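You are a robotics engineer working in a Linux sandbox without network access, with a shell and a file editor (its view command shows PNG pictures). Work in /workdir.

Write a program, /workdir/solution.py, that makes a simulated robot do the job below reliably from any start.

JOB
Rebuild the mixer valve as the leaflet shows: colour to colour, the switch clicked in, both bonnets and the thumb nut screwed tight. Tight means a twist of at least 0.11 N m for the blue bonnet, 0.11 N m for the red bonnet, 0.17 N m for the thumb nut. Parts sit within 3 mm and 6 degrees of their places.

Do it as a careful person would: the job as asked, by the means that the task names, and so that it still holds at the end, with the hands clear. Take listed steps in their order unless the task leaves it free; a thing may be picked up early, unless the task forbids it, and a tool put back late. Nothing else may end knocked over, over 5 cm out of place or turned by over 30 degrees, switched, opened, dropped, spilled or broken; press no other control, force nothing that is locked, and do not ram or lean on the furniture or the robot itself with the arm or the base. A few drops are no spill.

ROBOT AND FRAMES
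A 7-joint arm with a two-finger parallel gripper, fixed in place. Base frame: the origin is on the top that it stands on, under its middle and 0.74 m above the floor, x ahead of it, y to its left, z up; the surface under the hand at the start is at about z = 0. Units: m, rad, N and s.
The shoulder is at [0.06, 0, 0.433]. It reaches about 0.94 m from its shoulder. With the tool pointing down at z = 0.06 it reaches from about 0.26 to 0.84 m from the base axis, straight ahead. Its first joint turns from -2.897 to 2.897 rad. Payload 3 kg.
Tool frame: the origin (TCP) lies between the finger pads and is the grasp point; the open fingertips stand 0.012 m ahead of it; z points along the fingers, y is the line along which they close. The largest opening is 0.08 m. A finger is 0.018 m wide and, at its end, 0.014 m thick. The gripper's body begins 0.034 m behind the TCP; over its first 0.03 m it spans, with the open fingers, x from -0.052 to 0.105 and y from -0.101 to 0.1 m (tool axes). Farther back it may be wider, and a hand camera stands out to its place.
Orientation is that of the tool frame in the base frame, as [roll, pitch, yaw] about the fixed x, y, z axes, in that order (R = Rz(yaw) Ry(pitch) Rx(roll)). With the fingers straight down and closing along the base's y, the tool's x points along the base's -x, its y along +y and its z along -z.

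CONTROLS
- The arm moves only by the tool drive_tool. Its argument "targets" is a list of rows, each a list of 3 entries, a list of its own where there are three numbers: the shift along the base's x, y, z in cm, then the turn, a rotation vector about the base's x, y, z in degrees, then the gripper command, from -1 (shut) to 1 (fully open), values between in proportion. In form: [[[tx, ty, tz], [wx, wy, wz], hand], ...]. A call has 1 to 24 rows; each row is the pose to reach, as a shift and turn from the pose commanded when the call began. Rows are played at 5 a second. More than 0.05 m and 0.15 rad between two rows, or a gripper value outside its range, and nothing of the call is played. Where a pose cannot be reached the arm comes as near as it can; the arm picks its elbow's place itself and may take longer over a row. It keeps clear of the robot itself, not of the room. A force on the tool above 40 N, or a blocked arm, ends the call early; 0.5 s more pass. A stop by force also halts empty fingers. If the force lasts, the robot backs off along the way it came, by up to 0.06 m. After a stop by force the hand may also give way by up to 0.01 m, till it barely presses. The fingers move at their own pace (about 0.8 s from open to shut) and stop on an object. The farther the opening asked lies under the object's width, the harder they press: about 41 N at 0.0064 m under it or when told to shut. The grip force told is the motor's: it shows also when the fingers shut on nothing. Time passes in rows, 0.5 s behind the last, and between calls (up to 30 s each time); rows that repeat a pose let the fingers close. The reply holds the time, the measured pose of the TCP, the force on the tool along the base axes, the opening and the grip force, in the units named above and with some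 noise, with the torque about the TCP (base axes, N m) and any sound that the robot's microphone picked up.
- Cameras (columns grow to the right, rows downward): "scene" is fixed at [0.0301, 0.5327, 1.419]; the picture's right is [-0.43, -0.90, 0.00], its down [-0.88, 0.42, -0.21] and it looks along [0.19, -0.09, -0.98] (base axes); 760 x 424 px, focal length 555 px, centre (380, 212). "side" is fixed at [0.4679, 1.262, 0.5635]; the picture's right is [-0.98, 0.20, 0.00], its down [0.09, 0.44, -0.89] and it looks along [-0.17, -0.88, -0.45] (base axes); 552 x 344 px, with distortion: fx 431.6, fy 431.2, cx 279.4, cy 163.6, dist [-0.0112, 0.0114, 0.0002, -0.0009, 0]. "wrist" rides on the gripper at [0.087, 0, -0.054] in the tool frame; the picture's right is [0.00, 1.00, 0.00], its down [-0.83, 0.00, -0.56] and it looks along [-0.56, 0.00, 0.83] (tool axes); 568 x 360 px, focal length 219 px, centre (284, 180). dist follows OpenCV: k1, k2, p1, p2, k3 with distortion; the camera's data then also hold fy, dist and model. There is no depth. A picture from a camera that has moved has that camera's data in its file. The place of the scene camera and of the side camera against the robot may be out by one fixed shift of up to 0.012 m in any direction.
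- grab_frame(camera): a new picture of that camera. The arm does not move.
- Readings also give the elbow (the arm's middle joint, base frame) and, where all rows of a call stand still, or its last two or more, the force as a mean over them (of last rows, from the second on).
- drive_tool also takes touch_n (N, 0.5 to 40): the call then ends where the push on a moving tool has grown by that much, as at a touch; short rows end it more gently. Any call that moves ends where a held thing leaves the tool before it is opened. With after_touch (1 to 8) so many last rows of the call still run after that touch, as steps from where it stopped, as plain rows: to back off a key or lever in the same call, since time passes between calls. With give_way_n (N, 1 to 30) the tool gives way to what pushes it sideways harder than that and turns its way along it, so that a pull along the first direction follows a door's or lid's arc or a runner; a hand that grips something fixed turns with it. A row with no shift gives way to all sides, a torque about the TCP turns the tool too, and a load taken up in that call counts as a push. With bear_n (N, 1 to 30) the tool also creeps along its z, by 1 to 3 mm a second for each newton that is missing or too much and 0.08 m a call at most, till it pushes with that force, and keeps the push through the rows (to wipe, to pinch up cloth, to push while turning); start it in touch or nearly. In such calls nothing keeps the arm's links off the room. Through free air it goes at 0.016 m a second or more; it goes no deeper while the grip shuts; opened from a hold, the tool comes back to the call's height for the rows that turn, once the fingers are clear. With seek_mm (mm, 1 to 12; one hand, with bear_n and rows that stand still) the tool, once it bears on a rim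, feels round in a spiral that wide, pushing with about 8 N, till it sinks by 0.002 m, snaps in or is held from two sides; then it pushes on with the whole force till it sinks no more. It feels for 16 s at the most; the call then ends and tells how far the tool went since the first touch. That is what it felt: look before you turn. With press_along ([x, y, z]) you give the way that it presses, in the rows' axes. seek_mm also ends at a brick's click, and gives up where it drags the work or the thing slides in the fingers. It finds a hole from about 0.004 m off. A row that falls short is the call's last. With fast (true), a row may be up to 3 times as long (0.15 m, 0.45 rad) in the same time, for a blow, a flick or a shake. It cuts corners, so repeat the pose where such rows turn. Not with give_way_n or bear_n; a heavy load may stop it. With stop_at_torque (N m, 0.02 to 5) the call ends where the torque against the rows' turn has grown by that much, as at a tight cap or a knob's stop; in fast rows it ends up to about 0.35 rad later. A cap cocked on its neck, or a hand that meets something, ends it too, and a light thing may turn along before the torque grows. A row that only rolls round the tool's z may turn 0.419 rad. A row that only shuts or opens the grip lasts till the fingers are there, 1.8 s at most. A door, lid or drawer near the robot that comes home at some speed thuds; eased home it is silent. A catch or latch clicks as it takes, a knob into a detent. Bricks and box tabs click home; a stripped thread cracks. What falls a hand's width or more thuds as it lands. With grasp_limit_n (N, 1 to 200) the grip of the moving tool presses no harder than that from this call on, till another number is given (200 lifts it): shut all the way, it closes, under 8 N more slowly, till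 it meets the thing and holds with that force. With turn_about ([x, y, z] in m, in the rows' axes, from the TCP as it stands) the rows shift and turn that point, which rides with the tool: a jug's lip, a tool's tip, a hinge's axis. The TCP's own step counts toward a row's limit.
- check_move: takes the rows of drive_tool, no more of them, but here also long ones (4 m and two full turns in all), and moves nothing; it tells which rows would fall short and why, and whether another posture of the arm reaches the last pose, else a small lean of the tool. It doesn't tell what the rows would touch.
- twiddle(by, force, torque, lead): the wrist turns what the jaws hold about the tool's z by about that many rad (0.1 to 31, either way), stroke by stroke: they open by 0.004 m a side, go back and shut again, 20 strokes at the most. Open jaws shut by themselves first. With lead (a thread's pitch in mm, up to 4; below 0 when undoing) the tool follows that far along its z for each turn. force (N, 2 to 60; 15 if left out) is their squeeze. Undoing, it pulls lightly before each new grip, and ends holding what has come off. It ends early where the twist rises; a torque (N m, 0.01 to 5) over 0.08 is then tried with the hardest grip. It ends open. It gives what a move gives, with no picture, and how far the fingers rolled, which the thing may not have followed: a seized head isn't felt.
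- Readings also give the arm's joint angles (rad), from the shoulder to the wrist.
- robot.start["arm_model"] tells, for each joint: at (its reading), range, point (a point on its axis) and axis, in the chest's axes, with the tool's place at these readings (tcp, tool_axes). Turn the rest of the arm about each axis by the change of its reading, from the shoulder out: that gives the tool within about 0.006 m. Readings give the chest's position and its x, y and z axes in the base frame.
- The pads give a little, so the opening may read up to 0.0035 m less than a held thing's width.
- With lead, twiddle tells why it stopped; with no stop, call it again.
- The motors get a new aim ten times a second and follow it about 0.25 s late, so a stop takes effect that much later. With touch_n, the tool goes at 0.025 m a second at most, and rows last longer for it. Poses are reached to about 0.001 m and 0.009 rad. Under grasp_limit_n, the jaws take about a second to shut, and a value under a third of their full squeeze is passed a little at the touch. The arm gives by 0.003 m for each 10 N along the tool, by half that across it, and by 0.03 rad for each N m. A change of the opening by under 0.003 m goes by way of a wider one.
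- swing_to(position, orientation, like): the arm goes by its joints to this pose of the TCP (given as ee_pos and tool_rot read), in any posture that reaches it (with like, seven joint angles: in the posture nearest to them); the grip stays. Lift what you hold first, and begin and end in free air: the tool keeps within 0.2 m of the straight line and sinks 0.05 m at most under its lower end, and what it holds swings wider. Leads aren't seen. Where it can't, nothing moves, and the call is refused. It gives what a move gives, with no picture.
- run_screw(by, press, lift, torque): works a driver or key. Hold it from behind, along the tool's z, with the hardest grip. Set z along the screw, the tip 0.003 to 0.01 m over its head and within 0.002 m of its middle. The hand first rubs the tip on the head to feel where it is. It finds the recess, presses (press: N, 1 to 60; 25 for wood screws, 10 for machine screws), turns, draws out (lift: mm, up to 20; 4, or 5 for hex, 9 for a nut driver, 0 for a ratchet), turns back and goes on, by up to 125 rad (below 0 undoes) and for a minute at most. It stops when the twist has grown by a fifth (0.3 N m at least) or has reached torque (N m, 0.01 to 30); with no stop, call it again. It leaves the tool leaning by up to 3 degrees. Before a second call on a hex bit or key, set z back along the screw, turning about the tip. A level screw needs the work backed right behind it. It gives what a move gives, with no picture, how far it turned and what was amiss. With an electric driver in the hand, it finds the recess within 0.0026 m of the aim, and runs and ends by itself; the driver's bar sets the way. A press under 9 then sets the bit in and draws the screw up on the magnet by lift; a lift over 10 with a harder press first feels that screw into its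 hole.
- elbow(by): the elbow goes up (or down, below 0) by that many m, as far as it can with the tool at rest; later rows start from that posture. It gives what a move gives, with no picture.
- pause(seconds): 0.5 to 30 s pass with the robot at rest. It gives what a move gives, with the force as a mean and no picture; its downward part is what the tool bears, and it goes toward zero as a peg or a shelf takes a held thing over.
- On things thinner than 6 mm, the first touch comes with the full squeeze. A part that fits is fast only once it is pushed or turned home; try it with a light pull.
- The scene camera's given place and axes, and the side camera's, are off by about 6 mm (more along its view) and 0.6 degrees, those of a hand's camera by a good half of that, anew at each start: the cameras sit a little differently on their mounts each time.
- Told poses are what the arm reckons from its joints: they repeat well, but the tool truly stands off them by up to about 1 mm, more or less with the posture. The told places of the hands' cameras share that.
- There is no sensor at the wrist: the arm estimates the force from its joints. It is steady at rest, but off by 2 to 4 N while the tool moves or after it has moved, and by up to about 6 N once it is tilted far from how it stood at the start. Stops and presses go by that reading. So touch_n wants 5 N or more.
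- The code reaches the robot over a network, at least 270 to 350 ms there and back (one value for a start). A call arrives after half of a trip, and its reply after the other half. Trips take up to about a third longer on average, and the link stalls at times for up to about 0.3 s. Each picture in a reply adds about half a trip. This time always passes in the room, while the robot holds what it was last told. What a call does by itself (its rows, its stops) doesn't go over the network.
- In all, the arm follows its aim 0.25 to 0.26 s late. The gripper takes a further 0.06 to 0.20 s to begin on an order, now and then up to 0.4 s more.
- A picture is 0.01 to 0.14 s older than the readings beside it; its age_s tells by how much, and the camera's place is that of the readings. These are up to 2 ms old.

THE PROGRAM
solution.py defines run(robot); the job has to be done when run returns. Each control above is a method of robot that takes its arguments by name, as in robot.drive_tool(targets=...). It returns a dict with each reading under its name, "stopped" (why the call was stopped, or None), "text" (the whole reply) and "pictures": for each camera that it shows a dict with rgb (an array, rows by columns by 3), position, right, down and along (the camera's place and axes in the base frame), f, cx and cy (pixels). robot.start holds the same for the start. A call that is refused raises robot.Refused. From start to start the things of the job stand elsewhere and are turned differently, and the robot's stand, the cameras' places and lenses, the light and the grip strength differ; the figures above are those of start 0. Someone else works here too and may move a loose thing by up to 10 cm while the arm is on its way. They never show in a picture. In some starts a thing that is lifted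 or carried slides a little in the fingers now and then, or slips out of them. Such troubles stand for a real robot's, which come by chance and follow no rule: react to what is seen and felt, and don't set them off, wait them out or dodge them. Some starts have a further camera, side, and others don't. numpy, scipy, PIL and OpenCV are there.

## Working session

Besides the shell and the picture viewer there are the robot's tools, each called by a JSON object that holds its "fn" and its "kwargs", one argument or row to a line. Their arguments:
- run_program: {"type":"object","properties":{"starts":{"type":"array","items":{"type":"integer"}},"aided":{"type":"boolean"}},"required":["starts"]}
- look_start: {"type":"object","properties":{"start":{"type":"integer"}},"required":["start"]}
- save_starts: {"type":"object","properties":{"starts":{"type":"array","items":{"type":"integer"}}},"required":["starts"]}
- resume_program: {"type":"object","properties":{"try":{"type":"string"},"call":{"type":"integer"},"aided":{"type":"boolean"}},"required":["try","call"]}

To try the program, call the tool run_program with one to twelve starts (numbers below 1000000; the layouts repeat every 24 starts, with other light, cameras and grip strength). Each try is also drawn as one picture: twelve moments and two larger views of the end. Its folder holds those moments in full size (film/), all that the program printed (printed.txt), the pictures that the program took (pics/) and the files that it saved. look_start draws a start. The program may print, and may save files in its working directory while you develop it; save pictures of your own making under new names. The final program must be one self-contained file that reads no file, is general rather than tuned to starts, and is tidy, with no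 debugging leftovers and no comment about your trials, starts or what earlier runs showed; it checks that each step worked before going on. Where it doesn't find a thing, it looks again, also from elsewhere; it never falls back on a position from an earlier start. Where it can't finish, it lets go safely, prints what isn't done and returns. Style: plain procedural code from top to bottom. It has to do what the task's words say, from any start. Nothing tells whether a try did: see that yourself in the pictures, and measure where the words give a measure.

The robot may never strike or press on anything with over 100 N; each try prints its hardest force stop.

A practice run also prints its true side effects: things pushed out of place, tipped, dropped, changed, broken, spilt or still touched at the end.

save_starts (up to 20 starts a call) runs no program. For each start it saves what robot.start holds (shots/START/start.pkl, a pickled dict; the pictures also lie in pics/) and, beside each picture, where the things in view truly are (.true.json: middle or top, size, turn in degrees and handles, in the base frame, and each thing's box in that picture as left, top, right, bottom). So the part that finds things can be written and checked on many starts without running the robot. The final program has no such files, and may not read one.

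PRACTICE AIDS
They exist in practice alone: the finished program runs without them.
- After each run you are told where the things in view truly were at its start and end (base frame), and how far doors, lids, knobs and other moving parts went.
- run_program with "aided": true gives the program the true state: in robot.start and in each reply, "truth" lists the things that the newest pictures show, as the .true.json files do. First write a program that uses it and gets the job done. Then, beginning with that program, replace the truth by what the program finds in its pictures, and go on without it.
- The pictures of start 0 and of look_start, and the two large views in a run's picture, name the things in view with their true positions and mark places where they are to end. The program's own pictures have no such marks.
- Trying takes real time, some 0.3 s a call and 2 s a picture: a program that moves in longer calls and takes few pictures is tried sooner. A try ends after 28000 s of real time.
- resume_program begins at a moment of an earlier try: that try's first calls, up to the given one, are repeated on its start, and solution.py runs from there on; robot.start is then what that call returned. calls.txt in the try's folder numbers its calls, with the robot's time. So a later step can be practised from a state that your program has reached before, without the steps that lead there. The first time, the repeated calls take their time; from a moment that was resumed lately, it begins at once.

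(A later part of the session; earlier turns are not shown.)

```bash
cd /workdir; wc -l src/*.py dev/*.py tools/*; cat src/1_head.py src/2_arm.py
```

```text
    298 src/1_head.py
    277 src/2_arm.py
    162 src/3_see.py
    146 src/4_room.py
    247 src/5_survey.py
    129 src/6_grasp.py
    200 src/7_take.py
    147 src/8_fit.py
     50 src/9_run.py
     28 dev/a1.py
     15 dev/a2.py
     14 dev/a3.py
     14 dev/b1.py
     28 dev/c1.py
      3 dev/peek.py
     11 dev/survey.py
      0 tools/__pycache__
      3 tools/build.sh
     15 tools/cam.py
     39 tools/data.py
     61 tools/dev.py
     23 tools/devlib.py
     36 tools/eng0.py
     20 tools/fake.py
     22 tools/rec.py
      3 tools/show.sh
     19 tools/stats.py
      7 tools/truth.py
      6 tools/zoom.py
   2023 total
"""Rebuild the mixer valve as its leaflet shows.

The hand camera finds the valve body, the leaflet and the loose parts by fitting their
known shapes to the edges in its pictures. Each part is then fetched, measured in the
fingers, fitted by touch and looked at again. Lengths are in mm, poses are 4 x 4 matrices.
"""
import itertools
import re
from types import SimpleNamespace

import cv2
import numpy as np
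from scipy.optimize import least_squares
from scipy.spatial.distance import cdist
from scipy.spatial.transform import Rotation

W = SimpleNamespace()  # what is known about the robot and the bench
UP = np.array([0.0, 0.0, 1.0])


def dev(*what):  # DEV
    with open("dev.txt", "a") as f:  # DEV
        print("[%d %.0f]" % (getattr(W.robot, "n", 0), W.reply.get("time_s", 0)), *what, file=f)  # DEV


class Trouble(Exception):
    """A step did not work."""


class NoWay(Trouble):
    """The arm can't get there; nothing has moved."""


# ---------------------------------------------------------------- poses

def pose(x=0.0, y=0.0, z=0.0, yaw=0.0):
    c, s = np.cos(yaw), np.sin(yaw)
    return np.array([[c, -s, 0, x], [s, c, 0, y], [0, 0, 1, z], [0, 0, 0, 1.0]])


def motion(six):
    """The pose for a shift (first three numbers) and a rotation vector (last three)."""
    T = pose(*six[:3])
    T[:3, :3] = cv2.Rodrigues(np.array(six[3:], float))[0]
    return T


def inverse(T):
    return np.linalg.inv(T)


def carry(T, points):
    return np.asarray(points) @ T[:3, :3].T + T[:3, 3]


def shifted(T, shift):
    return pose(*shift) @ T


def yaw_of(T):
    return np.arctan2(T[1, 0], T[0, 0])


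def turn_between(A, B):
    return Rotation.from_matrix(B[:3, :3] @ A[:3, :3].T).as_rotvec()


def apart(A, B):
    return np.linalg.norm(A[:3, 3] - B[:3, 3])


def unit(v):
    return v / np.linalg.norm(v, axis=-1, keepdims=True)


def hand_pose(point, yaw, lean=0.0):
    """Fingers down, the camera toward yaw; a lean above 0 lifts the camera's side."""
    return pose(*point, yaw) @ np.diag([1.0, -1, -1, 1]) @ motion([0, 0, 0, 0, lean, 0])


# ---------------------------------------------------------------- shapes

def rod(radius, z0, z1, bore=0.0, x=0.0, y=0.0):
    return ("rod", x, y, z0, z1, radius, bore)


def box(x0, x1, y0, y1, z0, z1):
    return ("box", np.array([x0, y0, z0], float), np.array([x1, y1, z1], float))


def socket(x, y, half_x, half_y, height, wall=3.0):
    x0, x1, y0, y1 = x - half_x, x + half_x, y - half_y, y + half_y
    return [box(x0 - wall, x0, y0 - wall, y1 + wall, 0, height), box(x1, x1 + wall, y0 - wall, y1 + wall, 0, height),
            box(x0, x1, y0 - wall, y0, 0, height), box(x0, x1, y1, y1 + wall, 0, height)]


# The valve's frame lies on its top face at the foot of the stud, x toward the red side.
DECK = 90.0
RING = {"red": (19.5, 0.0), "blue": (-19.5, 0.0)}
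NECK = {"red": (17.0, -58.0), "blue": (-17.0, -100.1)}
SWITCH_SOCKET = (-22.0, -48.0)
TILE_SOCKET = (0.0, -133.1)
VALVE_MARKS = ([rod(14.9, 0, 7.5, 6.65, *at) for at in RING.values()]
               + [rod(13.1, 0, 10.55, 10.0, *at) for at in NECK.values()]
               + [rod(19.3, -0.1, 0.05, 0, *at) for at in NECK.values()]
               + socket(*SWITCH_SOCKET, 6.45, 14.5, 6.5) + socket(*TILE_SOCKET, 22.5, 5.5, 7.7))
VALVE_BLOCK, VALVE_STUD = [box(-38, 38, -144, 22, -30, 0)], [rod(3, 0, 54)]
VALVE = VALVE_MARKS + VALVE_BLOCK + VALVE_STUD + [
    box(-30, 30, -30, 10, -DECK, -30), box(-60, 60, -48, 28, -DECK, 6 - DECK), rod(17, 25 - DECK, -30, 0, 0, -110)]

# The leaflet's frame lies in the middle of its lower edge, z up the sheet, y into it.
LEAFLET_HALF, LEAFLET_HEIGHT, LEAFLET_LEAN = 215.0, 300.0, np.radians(30)
LEAFLET = [box(-LEAFLET_HALF, LEAFLET_HALF, 0, 3, 0, LEAFLET_HEIGHT)]

PLATE = [box(-187, 157, -122, 222, 68, 100), rod(135, 0, 68)]
COLUMN = [rod(78, 100, 430, 0, 60, 0), box(-95, 60, -95, 95, 100, 240), rod(35, 100, 1500, 0, -140, 172)]

SHAPES = {
    "switch": [box(-14, 14, -6, 6, 0, 22), box(-4, 4, -3.5, 3.5, 22, 23)],
    "sleeve": [rod(9.5, 0, 30, 6.7)],
    "piston": [rod(6, 0, 18)],
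    "spring": [rod(5.8, 0, 18, 4.2)],
    "bonnet": [rod(16.3, 0, 8), rod(13.5, 8, 40)],
    "core": [rod(6, 0, 30)],
    "tube": [rod(8.4, 0, 32), rod(4.2, 32, 38)],
    "coil": [rod(15, 0, 32, 9)],
    "yoke": [box(-39, 39, -13, 13, 12, 17), box(-39, -36, -13, 13, 0, 12), box(36, 39, -13, 13, 0, 12),
             rod(5.2, 16.9, 17.05, 0, -19.5), rod(5.2, 16.9, 17.05, 0, 19.5), rod(3.4, 16.9, 17.05)],
    "nut": [rod(12.5, 4, 14, 3), rod(8, 0, 4)],
    "tile": [box(-22, 22, -5, 5, 0, 28)],
}

# For each part: how many there are, its look (red, blue, brightness, hollow top; see tint_of), the slack of
# those numbers, and how clearly its outline shows.
LOOKS = {
    "switch": (1, (0.29, -0.12, -0.58, 0), (0.06, 0.1, 0.3, 1), 0.6),
    "sleeve": (2, (0.40, 0.02, -0.13, 1.65), (0.05, 0.04, 0.2, 0.4), 0.62),
    "piston": (2, (0.26, 0.09, 0.52, -0.13), (0.04, 0.04, 0.16, 0.08), 0.52),
    "spring": (2, (0.23, 0.11, 0.06, 0.33), (0.04, 0.04, 0.22, 0.2), 0.3),
    "red bonnet": (1, (1.24, 0.03, -0.34, -0.03), (0.2, 0.07, 0.25, 0.1), 0.68),
    "blue bonnet": (1, (-0.14, 0.63, -0.2, -0.03), (0.12, 0.12, 0.25, 0.1), 0.62),
    "core": (2, (0.14, 0.08, 0.02, -0.2), (0.06, 0.05, 0.3, 0.2), 0.5),
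    "tube": (2, (0.42, -0.84, -0.44, -0.14), (0.08, 0.18, 0.3, 0.3), 0.6),
    "red coil": (1, (1.15, -0.02, -0.64, 1.55), (0.22, 0.07, 0.25, 0.4), 0.72),
    "blue coil": (1, (-0.11, 0.61, -0.54, 1.55), (0.12, 0.13, 0.25, 0.4), 0.68),
    "yoke": (1, (0.26, 0.13, 0.18, 0), (0.04, 0.04, 0.4, 1), 0.58),
    "nut": (1, (0.48, -0.79, -0.19, 0.8), (0.08, 0.2, 0.45, 0.45), 0.66),
    "tile": (1, (0.53, -0.08, -0.5, 0), (0.1, 0.08, 0.2, 1), 0.6),
}
# For each kind of part: the TCP's height over its foot when it is held for fitting, and its width there.
HOLDS = {"switch": (23.5, 12), "sleeve": (28, 19), "piston": (21, 12), "spring": (22, 12), "bonnet": (38, 27),
         "core": (33, 12), "tube": (32, 17), "coil": (30, 30), "yoke": (16, 26), "nut": (15.5, 25), "tile": (25, 10)}
# Where the outline doesn't tell which end is up: a pale patch of the part and a dark one.
MARKS = {"switch": ([box(-2.5, 2.5, -2, 2, 23, 23)], [box(-12, -7, -4, 4, 22, 22), box(7, 12, -4, 4, 22, 22)]),
         "core": ([rod(6, 26.5, 28)], [rod(6, 0.5, 2)]),
         "tile": ([box(-16, 16, y, y, 15, 22) for y in (-5, 5)], [box(-16, 16, y, y, 6, 12) for y in (-5, 5)])}
EITHER_END_UP = ("sleeve", "piston", "spring", "red coil", "blue coil")
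SLIGHT = ("piston", "spring", "core")  # small and grey, so the most easily mistaken
SURE = 22.0


def kind_of(name):
    return name.split()[-1]


def shape_of(name):
    return SHAPES[kind_of(name)]


def is_round(shape):
    return shape[0][0] == "rod"


def height_of(shape):
    return skin(shape, 1e4)[:, 2].max()


def stands(T):
    return T[2, 2] > 0.9


def lies(T):
    return abs(T[2, 2]) < 0.5


def turned_round(shape, T):
    """The pose of a lying shape with its ends changed over."""
    middle = carry(T, [0, 0, height_of(shape) / 2]) * [1, 1, 0]
    return pose(*middle, np.pi) @ shifted(T, -middle)


def resting(shape, T):
    """The pose, turned like T, in which a shape rests on the bench over the origin."""
    hull = carry(T, skin(shape, 3))
    return shifted(T, -np.r_[(hull.min(0) + hull.max(0))[:2] / 2, hull[:, 2].min()])


def rests_of(shape):
    """The ways in which a shape may rest: upright, upside down, and on each kind of side."""
    rests = [np.eye(4), resting(shape, motion([0, 0, 0, 0, np.pi, 0]))]
    for axis in np.eye(3)[int(is_round(shape)):2]:
        lying = [resting(shape, motion([0, 0, 0, *axis * (np.pi / 2 + tilt)])) for tilt in (0, 0.085)]
        rests.append(min(lying, key=lambda T: carry(T, skin(shape, 3))[:, 2].mean()))
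    return rests


def finger_shape(opening):
    g = opening / 2
    right = [(9, g, g + 14, -7, 12), (10, g + 4, g + 21, -20, -7), (11, g + 11, g + 27, -34, -20)]
    return ([box(-x, x, y0, y1, z0, z1) for x, y0, y1, z0, z1 in right]
            + [box(-x, x, -y1, -y0, z0, z1) for x, y0, y1, z0, z1 in right])


PALM = [box(-21, 21, -101, 101, -60, -34), box(-27, 27, -102, 102, -105, -60), box(-52, -27, -16, 16, -82, -44),
        box(72, 104, -15, 15, -80, -49), box(27, 72, -5, 5, -92, -68), box(-36, 36, -88, 100, -138, -105)]


def distance_to(shape, P):
    """How far the points lie outside a shape (below 0: inside); bores count as filled."""
    best = np.full(len(P), np.inf)
    for solid in shape:
        if solid[0] == "box":
            d = np.maximum(solid[1] - P, P - solid[2])
        else:
            _, x, y, z0, z1, radius, _ = solid
            d = np.c_[np.hypot(P[:, 0] - x, P[:, 1] - y) - radius, np.maximum(z0 - P[:, 2], P[:, 2] - z1)]
        best = np.minimum(best, np.linalg.norm(np.maximum(d, 0), axis=1) + np.minimum(d.max(1), 0))
    return best


def skin(shape, step):
    """Points all over the outside of a shape."""
    points = []
    for solid in shape:
        if solid[0] == "box":
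            axes = [np.linspace(a, b, int((b - a) / step) + 2) for a, b in zip(solid[1], solid[2])]
            grid = np.stack(np.meshgrid(*axes), -1).reshape(-1, 3)
            points.append(grid[((grid == solid[1]) | (grid == solid[2])).any(1)])
        else:
            _, x, y, z0, z1, radius, _ = solid
            a, z = np.meshgrid(np.linspace(0, 2 * np.pi, int(6.3 * radius / step) + 7)[1:],
                               np.linspace(z0, z1, int((z1 - z0) / step) + 2))
            points.append(np.c_[x + radius * np.cos(a.ravel()), y + radius * np.sin(a.ravel()), z.ravel()])
    return np.vstack(points)


def hidden_by(shape, P, eye, skip=0.12):
    """Which points have a solid of the shape between them and the eye."""
    D = eye - P
    D[np.abs(D) < 1e-9] = 1e-9
    hidden = np.zeros(len(P), bool)
    for solid in shape:
        if solid[0] == "box":
            a, b = (solid[1] + skip - P) / D, (solid[2] - skip - P) / D
            hidden |= np.maximum(np.minimum(a, b).max(1), 0) < np.minimum(np.maximum(a, b).min(1), 1)
            continue
        _, x, y, z0, z1, radius, bore = solid
        if z1 - z0 < 2 * skip:
            continue
        a, b = (z0 + skip - P[:, 2]) / D[:, 2], (z1 - skip - P[:, 2]) / D[:, 2]
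        px, py = P[:, 0] - x, P[:, 1] - y
        dd = D[:, 0] ** 2 + D[:, 1] ** 2
        middle = -(px * D[:, 0] + py * D[:, 1]) / dd
        miss = px ** 2 + py ** 2 - middle ** 2 * dd
        outer = np.sqrt(np.maximum((radius - skip) ** 2 - miss, 0) / dd)
        inner = np.sqrt(np.maximum((bore + skip) ** 2 * (bore > 0) - miss, 0) / dd)
        enter = np.maximum(np.maximum(np.minimum(a, b), middle - outer), 0)
        leave = np.minimum(np.minimum(np.maximum(a, b), middle + outer), 1)
        hidden |= (enter < leave) & ((enter < middle - inner) | (leave > middle + inner))
    return hidden


def edges_of(shape, eye, step):
    """Points on the rims, corners and flanks of a shape as seen from the eye, with their tangents."""
    points, tangents, lines = [], [], []
    for solid in shape:
        if solid[0] == "box":
            corners = [np.where(k, solid[2], solid[1]) for k in itertools.product((0, 1), repeat=3)]
            lines += [(corners[i], corners[i | k]) for i in range(8) for k in (1, 2, 4) if not i & k]
            continue
        _, x, y, z0, z1, radius, bore = solid
        for r, z in itertools.product((radius, bore), (z0, z1) if z1 - z0 > 0.5 else (z1,)):
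            a = np.linspace(0, 2 * np.pi, int(6.3 * r / step), endpoint=False)
            points.append(np.c_[x + r * np.cos(a), y + r * np.sin(a), z + 0 * a])
            tangents.append(np.c_[-np.sin(a), np.cos(a), 0 * a])
        reach = np.hypot(eye[0] - x, eye[1] - y)
        if reach > radius:
            for a in np.arctan2(eye[1] - y, eye[0] - x) + np.arccos(radius / reach) * np.array([-1, 1]):
                foot = np.array([x + radius * np.cos(a), y + radius * np.sin(a), z0])
                lines.append((foot, foot + UP * (z1 - z0)))
    for a, b in lines:
        count = int(np.linalg.norm(b - a) / step) - 1
        if count > 1:
            points.append(a + (b - a) * (np.arange(count)[:, None] + 1) / (count + 1))
            tangents.append(np.tile(unit(b - a), (count, 1)))
    return np.vstack(points), np.vstack(tangents)


# ---------------------------------------------------------------- the arm's model

def learn_arm(start):
    model, chest = start["arm_model"], np.array(start["chest position"])
    W.joint_zero = np.array(model["at"])
    W.joint_range = np.array(model["range"]) + [0.06, -0.06]
    W.joint_range[3, 0] = 0.52  # the elbow never straightens fully
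    W.joint_points = (np.array(model["point"]) + chest) * 1000
    W.joint_axes = unit(np.array(model["axis"]))
    W.tool_zero = pose(*(np.array(model["tcp"]) + chest) * 1000)
    W.tool_zero[:3, :3] = Rotation.from_matrix(np.array(model["tool_axes"]).T).as_matrix()
    W.shoulder = W.joint_points[0]


def forward(Q):
    """Tool poses, joint places and joint axes for rows of joint angles."""
    R, t = np.tile(np.eye(3), (len(Q), 1, 1)), np.zeros((len(Q), 3))
    points, axes = [], []
    for j, (point, axis) in enumerate(zip(W.joint_points, W.joint_axes)):
        points.append(R @ point + t)
        axes.append(R @ axis)
        K, a = np.cross(np.eye(3), axis), (Q[:, j] - W.joint_zero[j])[:, None, None]
        R = R @ (np.eye(3) + np.sin(a) * K + (1 - np.cos(a)) * (K @ K))
        t = points[-1] - R @ point
    T = np.tile(np.eye(4), (len(Q), 1, 1))
    T[:, :3, :3], T[:, :3, 3] = R, t
    return T @ W.tool_zero, np.stack(points, 1), np.stack(axes, 1)


def bearing(point):
    return np.arctan2(point[..., 1] - W.shoulder[1], point[..., 0] - W.shoulder[0])


def span(point):
    return np.hypot(point[..., 1] - W.shoulder[1], point[..., 0] - W.shoulder[0])


def postures(T, seed=None, swivel=0.0):
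    """Joint angles for tool poses, and which of the poses they reach; the elbow is up, or swivelled aside (-1 to 1)."""
    T = np.array(T)
    aside = np.outer(np.broadcast_to(swivel, len(T)), [1.5, 0, -0.8, 0, 0.9, 0, 0])
    if seed is None:
        Q = np.tile([0, 0.5, 0, 2.1, 0, 0.6, 0], (len(T), 1))
        Q[:, 0], Q[:, 1] = bearing(T[:, :3, 3]), 0.5 + 0.8 * np.abs(swivel)
        Q[:, 6] = (Q[:, 0] + np.pi - np.arctan2(T[:, 0, 1], -T[:, 1, 1]) + 3.93) % (2 * np.pi) - 3.93
        Q += aside
    else:
        Q = np.broadcast_to(seed, (len(T), 7)).copy()
    for step in range(45 if seed is None else 20):
        now, points, axes = forward(Q)
        turn = Rotation.from_matrix(T[:, :3, :3] @ now[:, :3, :3].transpose(0, 2, 1)).as_rotvec()
        error = np.c_[(T - now)[:, :3, 3] / 200, turn]
        J = np.concatenate([np.cross(axes, now[:, None, :3, 3] - points) / 200, axes], 2)
        back = J @ np.linalg.inv(J.transpose(0, 2, 1) @ J + 4e-4 * np.eye(6))
        ease = (aside - Q) * [0, 0, 0.5, 0, 0.05, 0, 0] * (seed is None and step < 35)
        change = ease + np.einsum("nij,nj->ni", back, error - np.einsum("nij,ni->nj", J, ease))
        change *= np.minimum(1, 0.4 / (np.abs(change).max(1, keepdims=True) + 1e-9))
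        Q = np.clip(Q + change, *W.joint_range.T)
    return Q, (np.linalg.norm(error, axis=1) < 0.004) & (np.abs(Q[:, 2]) < 1.0)


def hand_points(opening):
    points = [skin(finger_shape(opening), 7), skin(PALM, 11)]
    if W.held is not None:
        points.append(carry(W.grip, skin(W.held.shape, 7)))
    return np.vstack(points)


def room_round(cloud, things, radii=0.0, enough=30.0):
    """For each row of points, or of balls with those radii, its least distance from the things."""
    flat = cloud.reshape(-1, 3).astype(np.float32)
    radii = np.broadcast_to(radii, cloud.shape[:2]).ravel()
    low, room = flat[:, 2] - radii, np.full(len(flat), enough)
    for thing in things:
        lo, hi = bounds(thing)
        near = np.flatnonzero(low < hi[2] + enough)
        for k in (0, 1):
            near = near[np.abs(flat[near, k] - (lo[k] + hi[k]) / 2) - radii[near] < (hi[k] - lo[k]) / 2 + enough]
        if len(near):
            gap = distance_to(thing.shape, carry(inverse(thing.pose), flat[near])) - radii[near] - thing.berth
            room[near] = np.minimum(room[near], gap)
    return room.reshape(cloud.shape[:2]).min(1)


def clouds(T, points):
    return points @ T[:, :3, :3].transpose(0, 2, 1) + T[:, None, :3, 3]


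def clearance(T, Q, points, things, enough=30.0):
    """For each pose, the least room between the hand or wrist and the bench, the stand or the things."""
    T = np.array(T)
    _, joints, axes = forward(Q)
    wrist, elbow, across = joints[:, 5], joints[:, 3], axes[:, 5]
    balls = [(T[:, :3, 3] - T[:, :3, 2] * back, 46) for back in (145, 180, 220)]
    balls += [(wrist + across * side, 62) for side in (-35, 30, 90)]
    balls += [(wrist + (elbow - wrist) * k + across * side, 62) for k, side in ((0.2, 80), (0.2, 0), (0.4, 55), (0.4, 0), (0.7, 0))]
    cloud = np.concatenate([clouds(T, points), np.stack([centre for centre, _ in balls], 1)], 1)
    radii = np.r_[np.zeros(len(points)), [radius for _, radius in balls]]
    return np.minimum((cloud[..., 2] - radii).min(1) + 4, room_round(cloud, W.stand + things, radii, enough))


def bounds(thing):
    corners = carry(thing.pose, thing.hull)
    return corners.min(0), corners.max(0)


def make_thing(name, shape, T, berth=0.0, **more):
    """Something in the room; the hand gives it a further berth of so many mm."""
    return SimpleNamespace(name=name, shape=shape, pose=T, berth=berth, hull=skin(shape, 1e4 if berth else 6), **more)


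def all_things(but=None):
    return [t for t in W.fixtures + W.fitted + W.loose if t is not but and t is not W.held]


# ---------------------------------------------------------------- moving

CARRY = 50.0  # a carried part's foot stays this far over the bench, above any other part


def read_pose(reply):
    T = pose(*np.array(reply["ee_pos"]) * 1000)
    T[:3, :3] = Rotation.from_euler("xyz", reply["tool_rot"]).as_matrix()
    return T


def note(reply):
    """Take over the readings of a reply; tells why the call was stopped, if it was."""
    W.tool = W.aim = shifted(read_pose(reply), W.bias)
    W.joints = np.array(reply["joint angles"])
    W.width = reply["grip_width"] * 1000
    W.force = np.array(reply["contact_force"])
    W.reply = reply
    if "heard" in reply["text"] or reply["stopped"]:  # DEV
        dev("    !", reply.get("heard"), (reply["stopped"] or "")[:60])  # DEV
    for sound in re.findall("snap|pop", str(reply.get("heard"))):
        W.clicked = sound == "snap"
    if W.held is not None and (W.width < 1.5 or "left the tool" in reply["text"]):
        part, W.held = W.held, None
        part.pose = W.tool @ W.grip
        W.lost.append(part)
        dev("  slip at", carry(inverse(W.valve.pose), part.pose[:3, 3]), "after %.1f s" % (reply["time_s"] - W.taken_at))
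        raise Trouble(f"the {part.name} slipped out of the fingers")
    return reply["stopped"]


def line(start, goal, step):
    """Poses on the straight way to a goal, at most step mm apart."""
    shift, turn = (goal - start)[:3, 3], turn_between(start, goal)
    count = int(max(np.linalg.norm(shift) / step, np.linalg.norm(turn) / 0.125)) + 1
    path = np.array([motion(np.r_[0, 0, 0, turn * k / count]) @ start for k in range(1, count + 1)])
    path[:, :3, 3] = np.linspace(start[:3, 3], goal[:3, 3], count + 1)[1:]
    return list(path)


def follow(path, **more):
    """Drive the tool through poses, one a row; tells why it stopped short, if it did."""
    for poses in (path[k:k + 24] for k in range(0, len(path), 24)):
        rows = [[list((T - W.aim)[:3, 3] / 10), list(np.degrees(turn_between(W.aim, T))), W.opening / 40 - 1] for T in poses]
        if stopped := note(W.robot.drive_tool(targets=rows, **more)):
            return stopped
        if "bear_n" not in more:
            W.aim = poses[-1]
    return None


def move(goal, step=15.0, rest=0, **more):
    return follow(line(W.aim, goal, step) + [goal] * rest, **more)


def set_fingers(opening):
    W.opening = float(np.clip(opening, 0, 80))
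    return move(W.aim)


def swing_is_clear(a, b, points, things, margin):
    count = int(np.abs((b - a) * [1, 1, 0.5, 0.8, 0.4, 0.4, 0.2]).sum() * 30) + 4
    Q = a + (b - a) * np.linspace(0, 1, count)[:, None]
    T = forward(Q)[0]
    path = T[:, :3, 3]
    off_line = np.linalg.norm(path - np.linspace(path[0], path[-1], count), axis=1)
    if off_line.max() > 150 or path[:, 2].min() < min(path[0, 2], path[-1, 2]) - 35:
        return False
    room = clearance(T, Q, points, things)
    from_ends = np.abs(Q - a).max(1), np.abs(Q - b).max(1)
    needed = np.minimum(room[0] + 25 * from_ends[0], room[-1] + 25 * from_ends[1]) - 2
    return bool((room >= np.minimum(needed, margin)).all())


def plan_swings(goal):
    """Joint angles to pass on the way to a posture, with room all along."""
    points, things = hand_points(max(W.opening, W.width)), all_things()
    if swing_is_clear(W.joints, goal, points, things, 18):
        return [goal]
    seeds, raised = [], []
    for share, height in itertools.product((0, 0.25, 0.5, 0.75, 1), (150, 200, 260, 350)):
        seeds.append(W.joints + (goal - W.joints) * share)
        T = forward(seeds[-1][None])[0][0]
        out = np.clip(span(T[:3, 3]), 150 + height * 0.5, 820 - height * 0.3)
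        T[:2, 3] = W.shoulder[:2] + unit(T[:2, 3] - W.shoulder[:2]) * out
        T[2, 3] = max(T[2, 3], height)
        raised.append(T)
    Q, reached = postures(raised, np.array(seeds))
    vias = list(Q[reached & (clearance(raised, Q, points, things) > 18)])
    nodes = [W.joints] + vias + [goal]
    routes = [(0, *middle, len(nodes) - 1) for n in (1, 2) for middle in itertools.permutations(range(1, len(nodes) - 1), n)]
    routes.sort(key=lambda route: sum(1 + np.linalg.norm(nodes[i] - nodes[j]) for i, j in itertools.pairwise(route)))
    clear = {}
    for route in routes:
        for leg in sorted(itertools.pairwise(route), key=lambda leg: clear.get(leg, True)):
            if leg not in clear:
                clear[leg] = swing_is_clear(nodes[leg[0]], nodes[leg[1]], points, things, 18)
            if not clear[leg]:
                break
        else:
            return [nodes[i] for i in route[1:]]
    raise NoWay("no clear way for the arm")


def travel(goal, joints):
    """Swing the arm round everything to a pose in free air."""
    legs = plan_swings(joints)
    for q in legs:
        T = goal if q is legs[-1] else forward(q[None])[0][0]
        try:
            stopped = note(W.robot.swing_to(position=list((T[:3, 3] - W.bias) / 1000), like=list(q),
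                                            orientation=list(Rotation.from_matrix(T[:3, :3]).as_euler("xyz"))))
        except W.robot.Refused as refusal:
            raise NoWay(f"the arm can't swing there: {refusal}")
        if stopped:
            raise Trouble(f"the arm stopped on its way: {stopped}")


def low_way(start, joints, goal, goal_joints):
    """Poses that take the held part from start to goal no higher than it must go to clear everything, or None."""
    count = int(max(apart(start, goal) / 20, np.abs(goal_joints - joints).max() / 0.11)) + 2
    Q = np.linspace(joints, goal_joints, count)
    T = forward(Q)[0]
    T[:, :3, 3] += np.linspace((start - T[0])[:3, 3], (goal - T[-1])[:3, 3], count)
    points, things = hand_points(W.width), all_things()
    ends = clearance([start, goal], Q[[0, -1]], points, things)
    needed = np.minimum(14, np.minimum(ends[0] + 3 * np.arange(count), ends[1] + 3 * np.arange(count)[::-1]) - 1)
    T[1:-1, 2, 3] += CARRY - clouds(T[1:-1] @ W.grip, W.held.hull)[..., 2].min(1)
    for _ in range(30):
        z = T[:, 2, 3]
        T[:, 2, 3] = np.minimum(np.maximum.accumulate(z), np.maximum.accumulate(z[::-1])[::-1])
        Q, reached = postures(T, Q)
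        blocked = clearance(T, Q, points, things) < needed
        if not blocked.any():
            break
        T[blocked, 2, 3] += 10
    z = np.pad(T[:, 2, 3], 1, "edge")
    T[:, 2, 3] = np.max([z[:-2], z[1:-1], z[2:]], 0)
    Q, reached = postures(T, Q)
    if reached.all() and (clearance(T, Q, points, things) >= needed - 2).all():
        return [start, *T, goal]
    return None


def carry_to(goal, joints):
    """Lift the held part and take it to a pose in free air, low and gently so that a fall would be a small one."""
    start = shifted(W.aim, W.way_out)
    corners = low_way(start, postures([start], W.joints)[0][0], goal, joints)
    dev("  carry", corners and np.array(corners)[:, 2, 3].round())
    path = line(W.aim, start, 15)
    for T in corners or []:
        if apart(path[-1], T) > 6 or np.linalg.norm(turn_between(path[-1], T)) > 0.04 or T is goal:
            path += line(path[-1], T, 26)
    W.way_out = np.zeros(3)
    if stopped := follow(path):
        raise Trouble(f"the arm stopped on its way: {stopped}")
    dev("  carried", (W.tool - goal)[:3, 3], W.joints - joints)
    if corners is None or apart(W.tool, goal) > 4:
        travel(goal, joints)


wc: tools/__pycache__: Is a directory
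```

```bash
cd /workdir; cat src/3_see.py src/4_room.py
```

```text
# ---------------------------------------------------------------- pictures

MOUNT = np.array([[0, -0.8269, -0.5623, 86.6], [1, 0, 0, 0], [0, -0.5623, 0.8269, -53.6], [0, 0, 0, 1]])
LEVER = 100.0  # turns enter the fits in hundredths of a radian, which moves things about as much as 1 mm


def edge_map(rgb, grain):
    """For each pixel the doubled angle of the edge there, as a vector of length 0 (no edge) to 1 (a clear one)."""
    gx, gy = (cv2.Sobel(rgb, -1, *axis) / 8 for axis in ((1, 0), (0, 1)))
    energy = (gx * gx + gy * gy).sum(2) + (2.5 * grain) ** 2 + (0.09 * rgb.mean(2)) ** 2
    return cv2.GaussianBlur(np.dstack([(gx * gx - gy * gy).sum(2), 2 * (gx * gy).sum(2)]) / energy[..., None], (0, 0), 0.6)


def make_view(picture, on_hand=True):
    told = pose(*np.array(picture["position"]) * 1000)
    told[:3, :3] = Rotation.from_matrix(np.c_[picture["right"], picture["down"], picture["along"]]).as_matrix()
    rgb = cv2.GaussianBlur(np.asarray(picture["rgb"], np.float32), (0, 0), 0.5)
    grain = np.median(np.linalg.norm(rgb[:, 2:] - rgb[:, :-2], axis=2)) / 2
    return SimpleNamespace(rgb=rgb, edges=edge_map(rgb, grain), told=told, grain=grain, f=picture["f"], on_hand=on_hand, width=W.width,
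                           centre=np.array([picture["cx"], picture["cy"]]) - 0.5, tool=told @ inverse(MOUNT))


def look():
    """Take a picture with the hand camera, whose told place is the steadiest measure of the tool's."""
    reply = W.robot.grab_frame(camera="wrist")
    W.view = make_view(reply["pictures"]["wrist"])
    W.tool = W.aim = W.view.tool
    W.bias = 0.6 * W.bias + 0.4 * (W.tool - read_pose(W.reply))[:3, 3]
    W.view.read = read_pose(W.reply)  # DEV
    if hasattr(W.robot, "saw"):  # DEV
        W.robot.saw(W, reply)  # DEV
    return W.view


def camera_of(view):
    return view.told @ W.mount_error if view.on_hand else view.told


def project(view, points, frame=np.eye(4)):
    """Pixels of points that are given in some frame."""
    q = carry(inverse(camera_of(view)) @ frame, points)
    return q[..., :2] / np.maximum(q[..., 2:], 1.0) * view.f + view.centre


def on_level(view, pixels, z):
    camera = camera_of(view)
    pixels = np.atleast_2d(pixels)
    rays = np.c_[(pixels - view.centre) / view.f, np.ones(len(pixels))] @ camera[:3, :3].T
    return camera[:3, 3] + rays * (z - camera[2, 3]) / np.minimum(rays[:, 2:], -1e-3)


def in_picture(view, pixels, border=3):
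    height, width = view.rgb.shape[:2]
    return (pixels >= border).all(-1) & (pixels < np.array([width, height]) - border - 1).all(-1)


def sample(image, pixels, how=cv2.INTER_LINEAR):
    """Image values at a two-dimensional array of pixels; 0 outside."""
    pixels = np.ascontiguousarray(pixels, np.float32)
    return np.concatenate([cv2.remap(image, pixels[i:i + 30000], None, how) for i in range(0, len(pixels), 30000)])


def out_of_sight(view, points, things):
    """Which points of the room are behind the fingers or behind one of the things."""
    eye = camera_of(view)[:3, 3]
    hidden = ~in_picture(view, project(view, points))
    screens = [(thing.shape, thing.pose, 0.12) for thing in things if overlaps(thing, points, eye)]
    for shape, T, skip in screens + [(finger_shape(view.width), view.tool, -0.5)] * view.on_hand:
        back = inverse(T)
        hidden |= hidden_by(shape, carry(back, points), carry(back, eye), skip)
    return hidden


def overlaps(thing, points, eye):
    """Whether a thing may stand between the eye and the points."""
    lo, hi = bounds(thing)
    share = np.clip((hi[2] - points[:, 2]) / (eye[2] - points[:, 2]), 0, 1)[:, None]
    swept = np.vstack([points, points + (eye - points) * share])
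    return bool((swept > lo).any(0).all() and (swept < hi).any(0).all())


def colours(view):
    """Maps from 0 to 1 of how red, blue, pale and bench-green each pixel is."""
    r, g, b = (view.rgb[..., k] for k in range(3))
    top = view.rgb.max(2) + 12
    pale = np.clip((view.rgb.min(2) / top - 0.5) * 6, 0, 1) * np.clip((r / (g + 1) - 0.85) * 10, 0, 1)
    return SimpleNamespace(red=np.clip((r - g) / top * 5 - 1.2, 0, 1), blue=np.clip(((b - r) * 0.5 + (b - g)) / top * 4 - 0.8, 0, 1),
                           pale=pale * np.clip(top / np.percentile(top, 98) * 4 - 1.2, 0, 1),
                           green=np.clip((g - r) / top * 8, 0, 1) * (g > b * 0.9))


# ---------------------------------------------------------------- fitting shapes to edges

def seen_edges(view, shape, T, things, step, screens=()):
    """The edge points of a shape at a pose that a view shows, and the directions across them in the picture."""
    eye = carry(inverse(T), camera_of(view)[:3, 3])
    points, tangents = edges_of(shape, eye, step)
    keep = ~hidden_by(list(shape) + list(screens), points, eye)
    keep[keep] = ~out_of_sight(view, carry(T, points[keep]), things)
    points, tangents = points[keep], tangents[keep]
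    along = unit(project(view, points + tangents * 0.1, T) - project(view, points, T) + 1e-9)
    return points, along[:, ::-1] * [-1, 1]


def contrast_across(view, pixels, normals, reach):
    """Offsets across the edges, and the change of colour at each offset."""
    offsets = np.arange(-reach - 1, reach + 1.01, 0.25)
    line = pixels[:, None] + normals[:, None] * offsets[:, None]
    aside = (normals[:, ::-1] * [-0.8, 0.8])[:, None]
    profile = sum(sample(view.rgb, line + k * aside, cv2.INTER_CUBIC) for k in (-1, 0, 1)) / 3
    return offsets[2:-2], np.linalg.norm(profile[:, 4:] - profile[:, :-4], axis=2)


def find_edges(view, pixels, normals, reach):
    """The nearest clear edge across each pixel, and how sure it is (0 to 1)."""
    offsets, change = contrast_across(view, pixels, normals, reach)
    peaks = change[:, 1:-1] * ((change[:, 1:-1] >= change[:, 2:]) & (change[:, 1:-1] > change[:, :-2]))
    sure = peaks ** 2 / (peaks ** 2 + (4 * view.grain) ** 2)
    best = (sure * peaks ** 0.3 * np.exp(-0.5 * (offsets[1:-1] / reach) ** 2)).argmax(1)
    rows = np.arange(len(pixels))
    a, b, c = (change[rows, best + k] for k in range(3))
    found = offsets[best + 1] + 0.125 * np.clip((a - c) / np.minimum(a - 2 * b + c, -1e-6), -1, 1)
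    return pixels + normals * found[:, None], sure[rows, best]


def fit(views, shape, place, spread, things, reaches=(3, 2, 1.3, 1), step=1.5, screens=(), first=None):
    """Adjust numbers, each about 0 within its spread, till place(numbers, view) lays the shape on the edges.

    Returns the numbers and the share of the shape's outline that the pictures bear out.
    """
    x = np.zeros(len(spread)) if first is None else np.array(first, float)
    prior, match = np.diag(0.6 / np.square(spread)), 0.0
    for reach in reaches:
        found = []
        for view in views:
            points, normals = seen_edges(view, shape, place(x, view), things, step, screens)
            if len(points) > 5:
                found.append((view, points, normals, *find_edges(view, project(view, points, place(x, view)), normals, reach)))
        if not found:
            return x, 0.0

        def misfit(y):
            return np.concatenate([((project(v, p, place(y, v)) - e) * n).sum(1) for v, p, n, e, _ in found])

        sure = np.concatenate([f[4] for f in found])
        error = misfit(x)
        J = np.stack([(misfit(x + 0.01 * e) - error) / 0.01 for e in np.eye(len(x))], 1)
        for _ in range(3):
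            weight = sure / (1 + (error / (0.35 * reach)) ** 2)
            change = -np.linalg.solve(J.T @ (J * weight[:, None]) + prior, J.T @ (weight * error) + prior @ x)
            x, error = x + change, error + J @ change
        match = float(np.mean(sure * np.exp(-0.5 * (error / 0.6) ** 2)))
    return x, match


def nudge(x, which):
    """The small motion whose numbers (0 to 2 shifts, 3 to 5 turns) are those named in which."""
    six = np.zeros(6)
    six[list(which)] = x
    return motion(six / [1, 1, 1, LEVER, LEVER, LEVER])


# ---------------------------------------------------------------- finding the valve and the leaflet

def spot_valve(view, around, half):
    """The best place for the body's four coloured rings in a picture, and a score from 0 to 1."""
    cell = 2.0
    ticks = np.arange(-half, half, cell)
    grid = np.stack(np.meshgrid(ticks + around[0], ticks + around[1], [DECK + 3]), -1)[:, :, 0]
    pixels, tint = project(view, grid), colours(view)
    r = np.hypot(*np.mgrid[-11:12, -11:12]) * cell
    maps = {}
    for colour, (part, inner, outer) in itertools.product(("red", "blue"), (("ring", 8, 14), ("neck", 14, 19))):
        band, core = (r >= inner) & (r <= outer), r < inner - 3
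        maps[colour, part] = cv2.filter2D(sample(getattr(tint, colour), pixels), -1, band / band.sum() - 0.3 * core / core.sum())
    pale = cv2.blur(sample(tint.pale, pixels), (5, 5))
    ring = maps["red", "ring"]
    rows, columns = np.nonzero((ring > 0.15) & (ring > cv2.dilate(ring, np.ones((7, 7))) - 0.15))
    if not len(rows):
        return np.eye(4), 0.0
    yaws = np.radians(np.arange(0, 360, 1.5))
    c, s = np.cos(yaws), np.sin(yaws)

    def at(image, x, y):
        dx, dy = (x - RING["red"][0]) / cell, y / cell
        return np.maximum(sample(image, np.stack([columns[:, None] + c * dx - s * dy, rows[:, None] + s * dx + c * dy], -1)), 0)

    score = np.mean([at(pale, x, y) for x, y in ((20, -100), (20, -115), (0, -27), (25, -27), (-22, -73))], 0) + 0.05
    for colour in RING:
        score = score * at(maps[colour, "ring"], *RING[colour]) * at(maps[colour, "neck"], *NECK[colour])
    i, k = np.unravel_index(score.argmax(), score.shape)
    return pose(*grid[rows[i], columns[i], :2], DECK, yaws[k]) @ pose(-RING["red"][0]), float(score.max() ** 0.2)


def leaflet_pose(x, y, yaw):
    return pose(x, y, 0, yaw) @ motion([0, 0, 0, -LEAFLET_LEAN, 0, 0])


def spot_leaflet(views):
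    """The place at which the leaflet's rim is palest against what lies round it."""
    across, up = np.linspace(-1, 1, 9) * (LEAFLET_HALF - 20), np.linspace(20, LEAFLET_HEIGHT - 20, 6)
    rim = np.array([(x, 0, z) for x in across for z in (0, LEAFLET_HEIGHT)] + [(k * LEAFLET_HALF, 0, z) for k in (-1, 1) for z in up])
    outward = np.array([(0, 0, k) for _ in across for k in (-1, 1)] + [(k, 0, 0) for k in (-1, 1) for _ in up])
    pales = [cv2.blur(colours(view).pale, (3, 3)) for view in views]
    best, score = np.r_[W.valve.pose[:2, 3], yaw_of(W.valve.pose)], 0.0
    for half, cell, half_turn, turn in ((420, 24, 1.0, 0.1), (36, 8, 0.15, 0.03), (10, 2.5, 0.04, 0.01)):
        ticks = np.arange(-half, half + 1, cell)
        shifts = np.stack(np.meshgrid(ticks + best[0], ticks + best[1], [0]), -1).reshape(-1, 1, 3)
        found = []
        for yaw in best[2] + np.arange(-half_turn, half_turn + 1e-6, turn):
            inside, outside = (carry(leaflet_pose(0, 0, yaw), rim + k * outward * cell * 1.2) + shifts for k in (-1, 1))
            total = 0
            for view, pale in zip(views, pales):
                a, b = project(view, inside), project(view, outside)
                total = total + ((sample(pale, a) - sample(pale, b)) * in_picture(view, a) * in_picture(view, b)).mean(1)
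            found.append((total.max() / len(views), *shifts[total.argmax(), 0, :2], yaw))
        score, *best = max(found)
    return leaflet_pose(*best), score


def aim(point, yaw, lean, distance, ray=(0.0, -0.15)):
    """The tool pose from which the hand camera has a point at that distance, along a ray of its picture."""
    T = hand_pose((0, 0, 0), yaw, lean)
    return shifted(T, point - carry(T @ MOUNT, unit(np.r_[ray, 1]) * distance))


def look_from(choices):
    """Take a picture from the first of the poses that the arm can get to."""
    Q, reached = postures(choices)
    free = clearance(choices, Q, hand_points(W.opening), all_things()) > 15
    for T, q in zip(np.array(choices)[reached & free], Q[reached & free]):
        try:
            travel(T, q)
        except NoWay:
            continue
        return look()
    raise NoWay("no place to look from")


def place_leaflet(views):
    T, score = spot_leaflet(views)
    if score < 0.06:
        return False
    behind = carry(inverse(W.valve.pose) @ T, skin(LEAFLET, 1e4))[:, 1].max() + 30
    W.leaflet = make_thing("leaflet", LEAFLET, T, 6)
    W.fixtures = [W.valve, W.leaflet, make_thing("wall", [box(-900, 900, behind, behind + 300, -90, 900)], W.valve.pose, 5)]
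    return True


def bench_tint(view):
    logs = np.log(view.rgb[colours(view).green > 0.7] + 4)
    return np.median(logs[:, [0, 2]] - logs[:, 1:2], 0)


def find_valve():
    """Find the body roughly, in the start's pictures or else by looking round from high up."""
    views = [make_view(picture, name == "wrist") for name, picture in W.robot.start["pictures"].items()]
    for heading in (0.0, 0.8, -0.8, 1.6, -1.6):
        T, score = max((spot_valve(view, (400, 0), 750) for view in views), key=lambda found: found[1])
        if score > 0.25:
            W.valve = make_thing("valve", VALVE, T)
            W.fixtures = [W.valve]
            place_leaflet(views)
            return views
        above = W.shoulder * [1, 1, 0] + carry(pose(yaw=heading), [420, 0, 400])
        views = [look_from([hand_pose(above, heading + np.pi, 0.4)]),
                 make_view(W.robot.grab_frame(camera="scene")["pictures"]["scene"], False)]
    raise Trouble("the valve body is not to be seen")


def measure_valve(earlier):
    """Look at the body from all round, to learn its exact place and how the hand camera truly sits."""
    middle, facing = carry(W.valve.pose, [0, -60, 0]), yaw_of(W.valve.pose) - np.pi / 2
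    views = [look_from([aim(middle, facing + turn, 0.1, 330, (0, -0.45)) for turn in (0, 0.5, -0.5, 1, -1)])]
    T, score = spot_valve(views[0], middle, 160)
    if score < 0.2:
        raise Trouble("the valve body is not to be seen from above")
    W.valve.pose, middle = T, carry(T, [0, -60, 0])
    W.bench_tint = bench_tint(views[0])
    if not place_leaflet(views + earlier[:1]):
        raise Trouble("the leaflet is not to be seen")
    for turn, lean, distance, ray in ((-1.6, 0, 185, (0.3, -0.2)), (-1.2, 0.5, 190, (-0.25, -0.1)), (0, 0, 180, (-0.3, -0.2)),
                                      (1.5, 0, 175, (0, -0.1)), (2.1, 0.45, 200, (0.2, 0)), (3.0, 0, 185, (0.1, -0.3))):
        yaw = bearing(middle) + np.pi + turn
        views.append(look_from([aim(middle, yaw, lean * k, distance + more, ray) for k, more in ((1, 0), (1, 30), (0.5, 50), (0, 90))]))
    calibrate(views[1:])
    return views


def calibrate(views):
    """Settle the body's pose and the camera's mounting together, on pictures from different sides."""
    def place(x, view):
        camera = camera_of(view)
        return camera @ inverse(nudge(x[4:], range(6))) @ inverse(camera) @ W.valve.pose @ nudge(x[:4], (0, 1, 2, 5))

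    marks = np.array([(*at, 3) for at in (*RING.values(), *NECK.values())])
    spotted = [project(view, marks, spot_valve(view, carry(W.valve.pose, [0, -60, 0]), 130)[0]) for view in views]
    spread = np.array([10, 10, 1, 5, 3, 3, 5, 0.5, 0.5, 0.5])
    first = least_squares(lambda x: np.r_[np.ravel([project(v, marks, place(x, v)) for v in views]) - np.ravel(spotted), x / spread],
                          np.zeros(10), loss="soft_l1").x
    x, match = fit(views, VALVE_MARKS + VALVE_BLOCK, place, spread, [], (3, 2, 1.5, 1, 1), 2.0, VALVE_STUD, first)
    W.valve.pose = W.valve.pose @ nudge(x[:4], (0, 1, 2, 5))
    W.mount_error = W.mount_error @ nudge(x[4:], range(6))
    dev("valve", W.valve.pose[:3, 3].round(2), np.degrees(yaw_of(W.valve.pose)).round(2), first[4:].round(2), x[4:].round(2), match)
    if match < 0.25:
        raise Trouble("the valve body does not fit its pictures")
```

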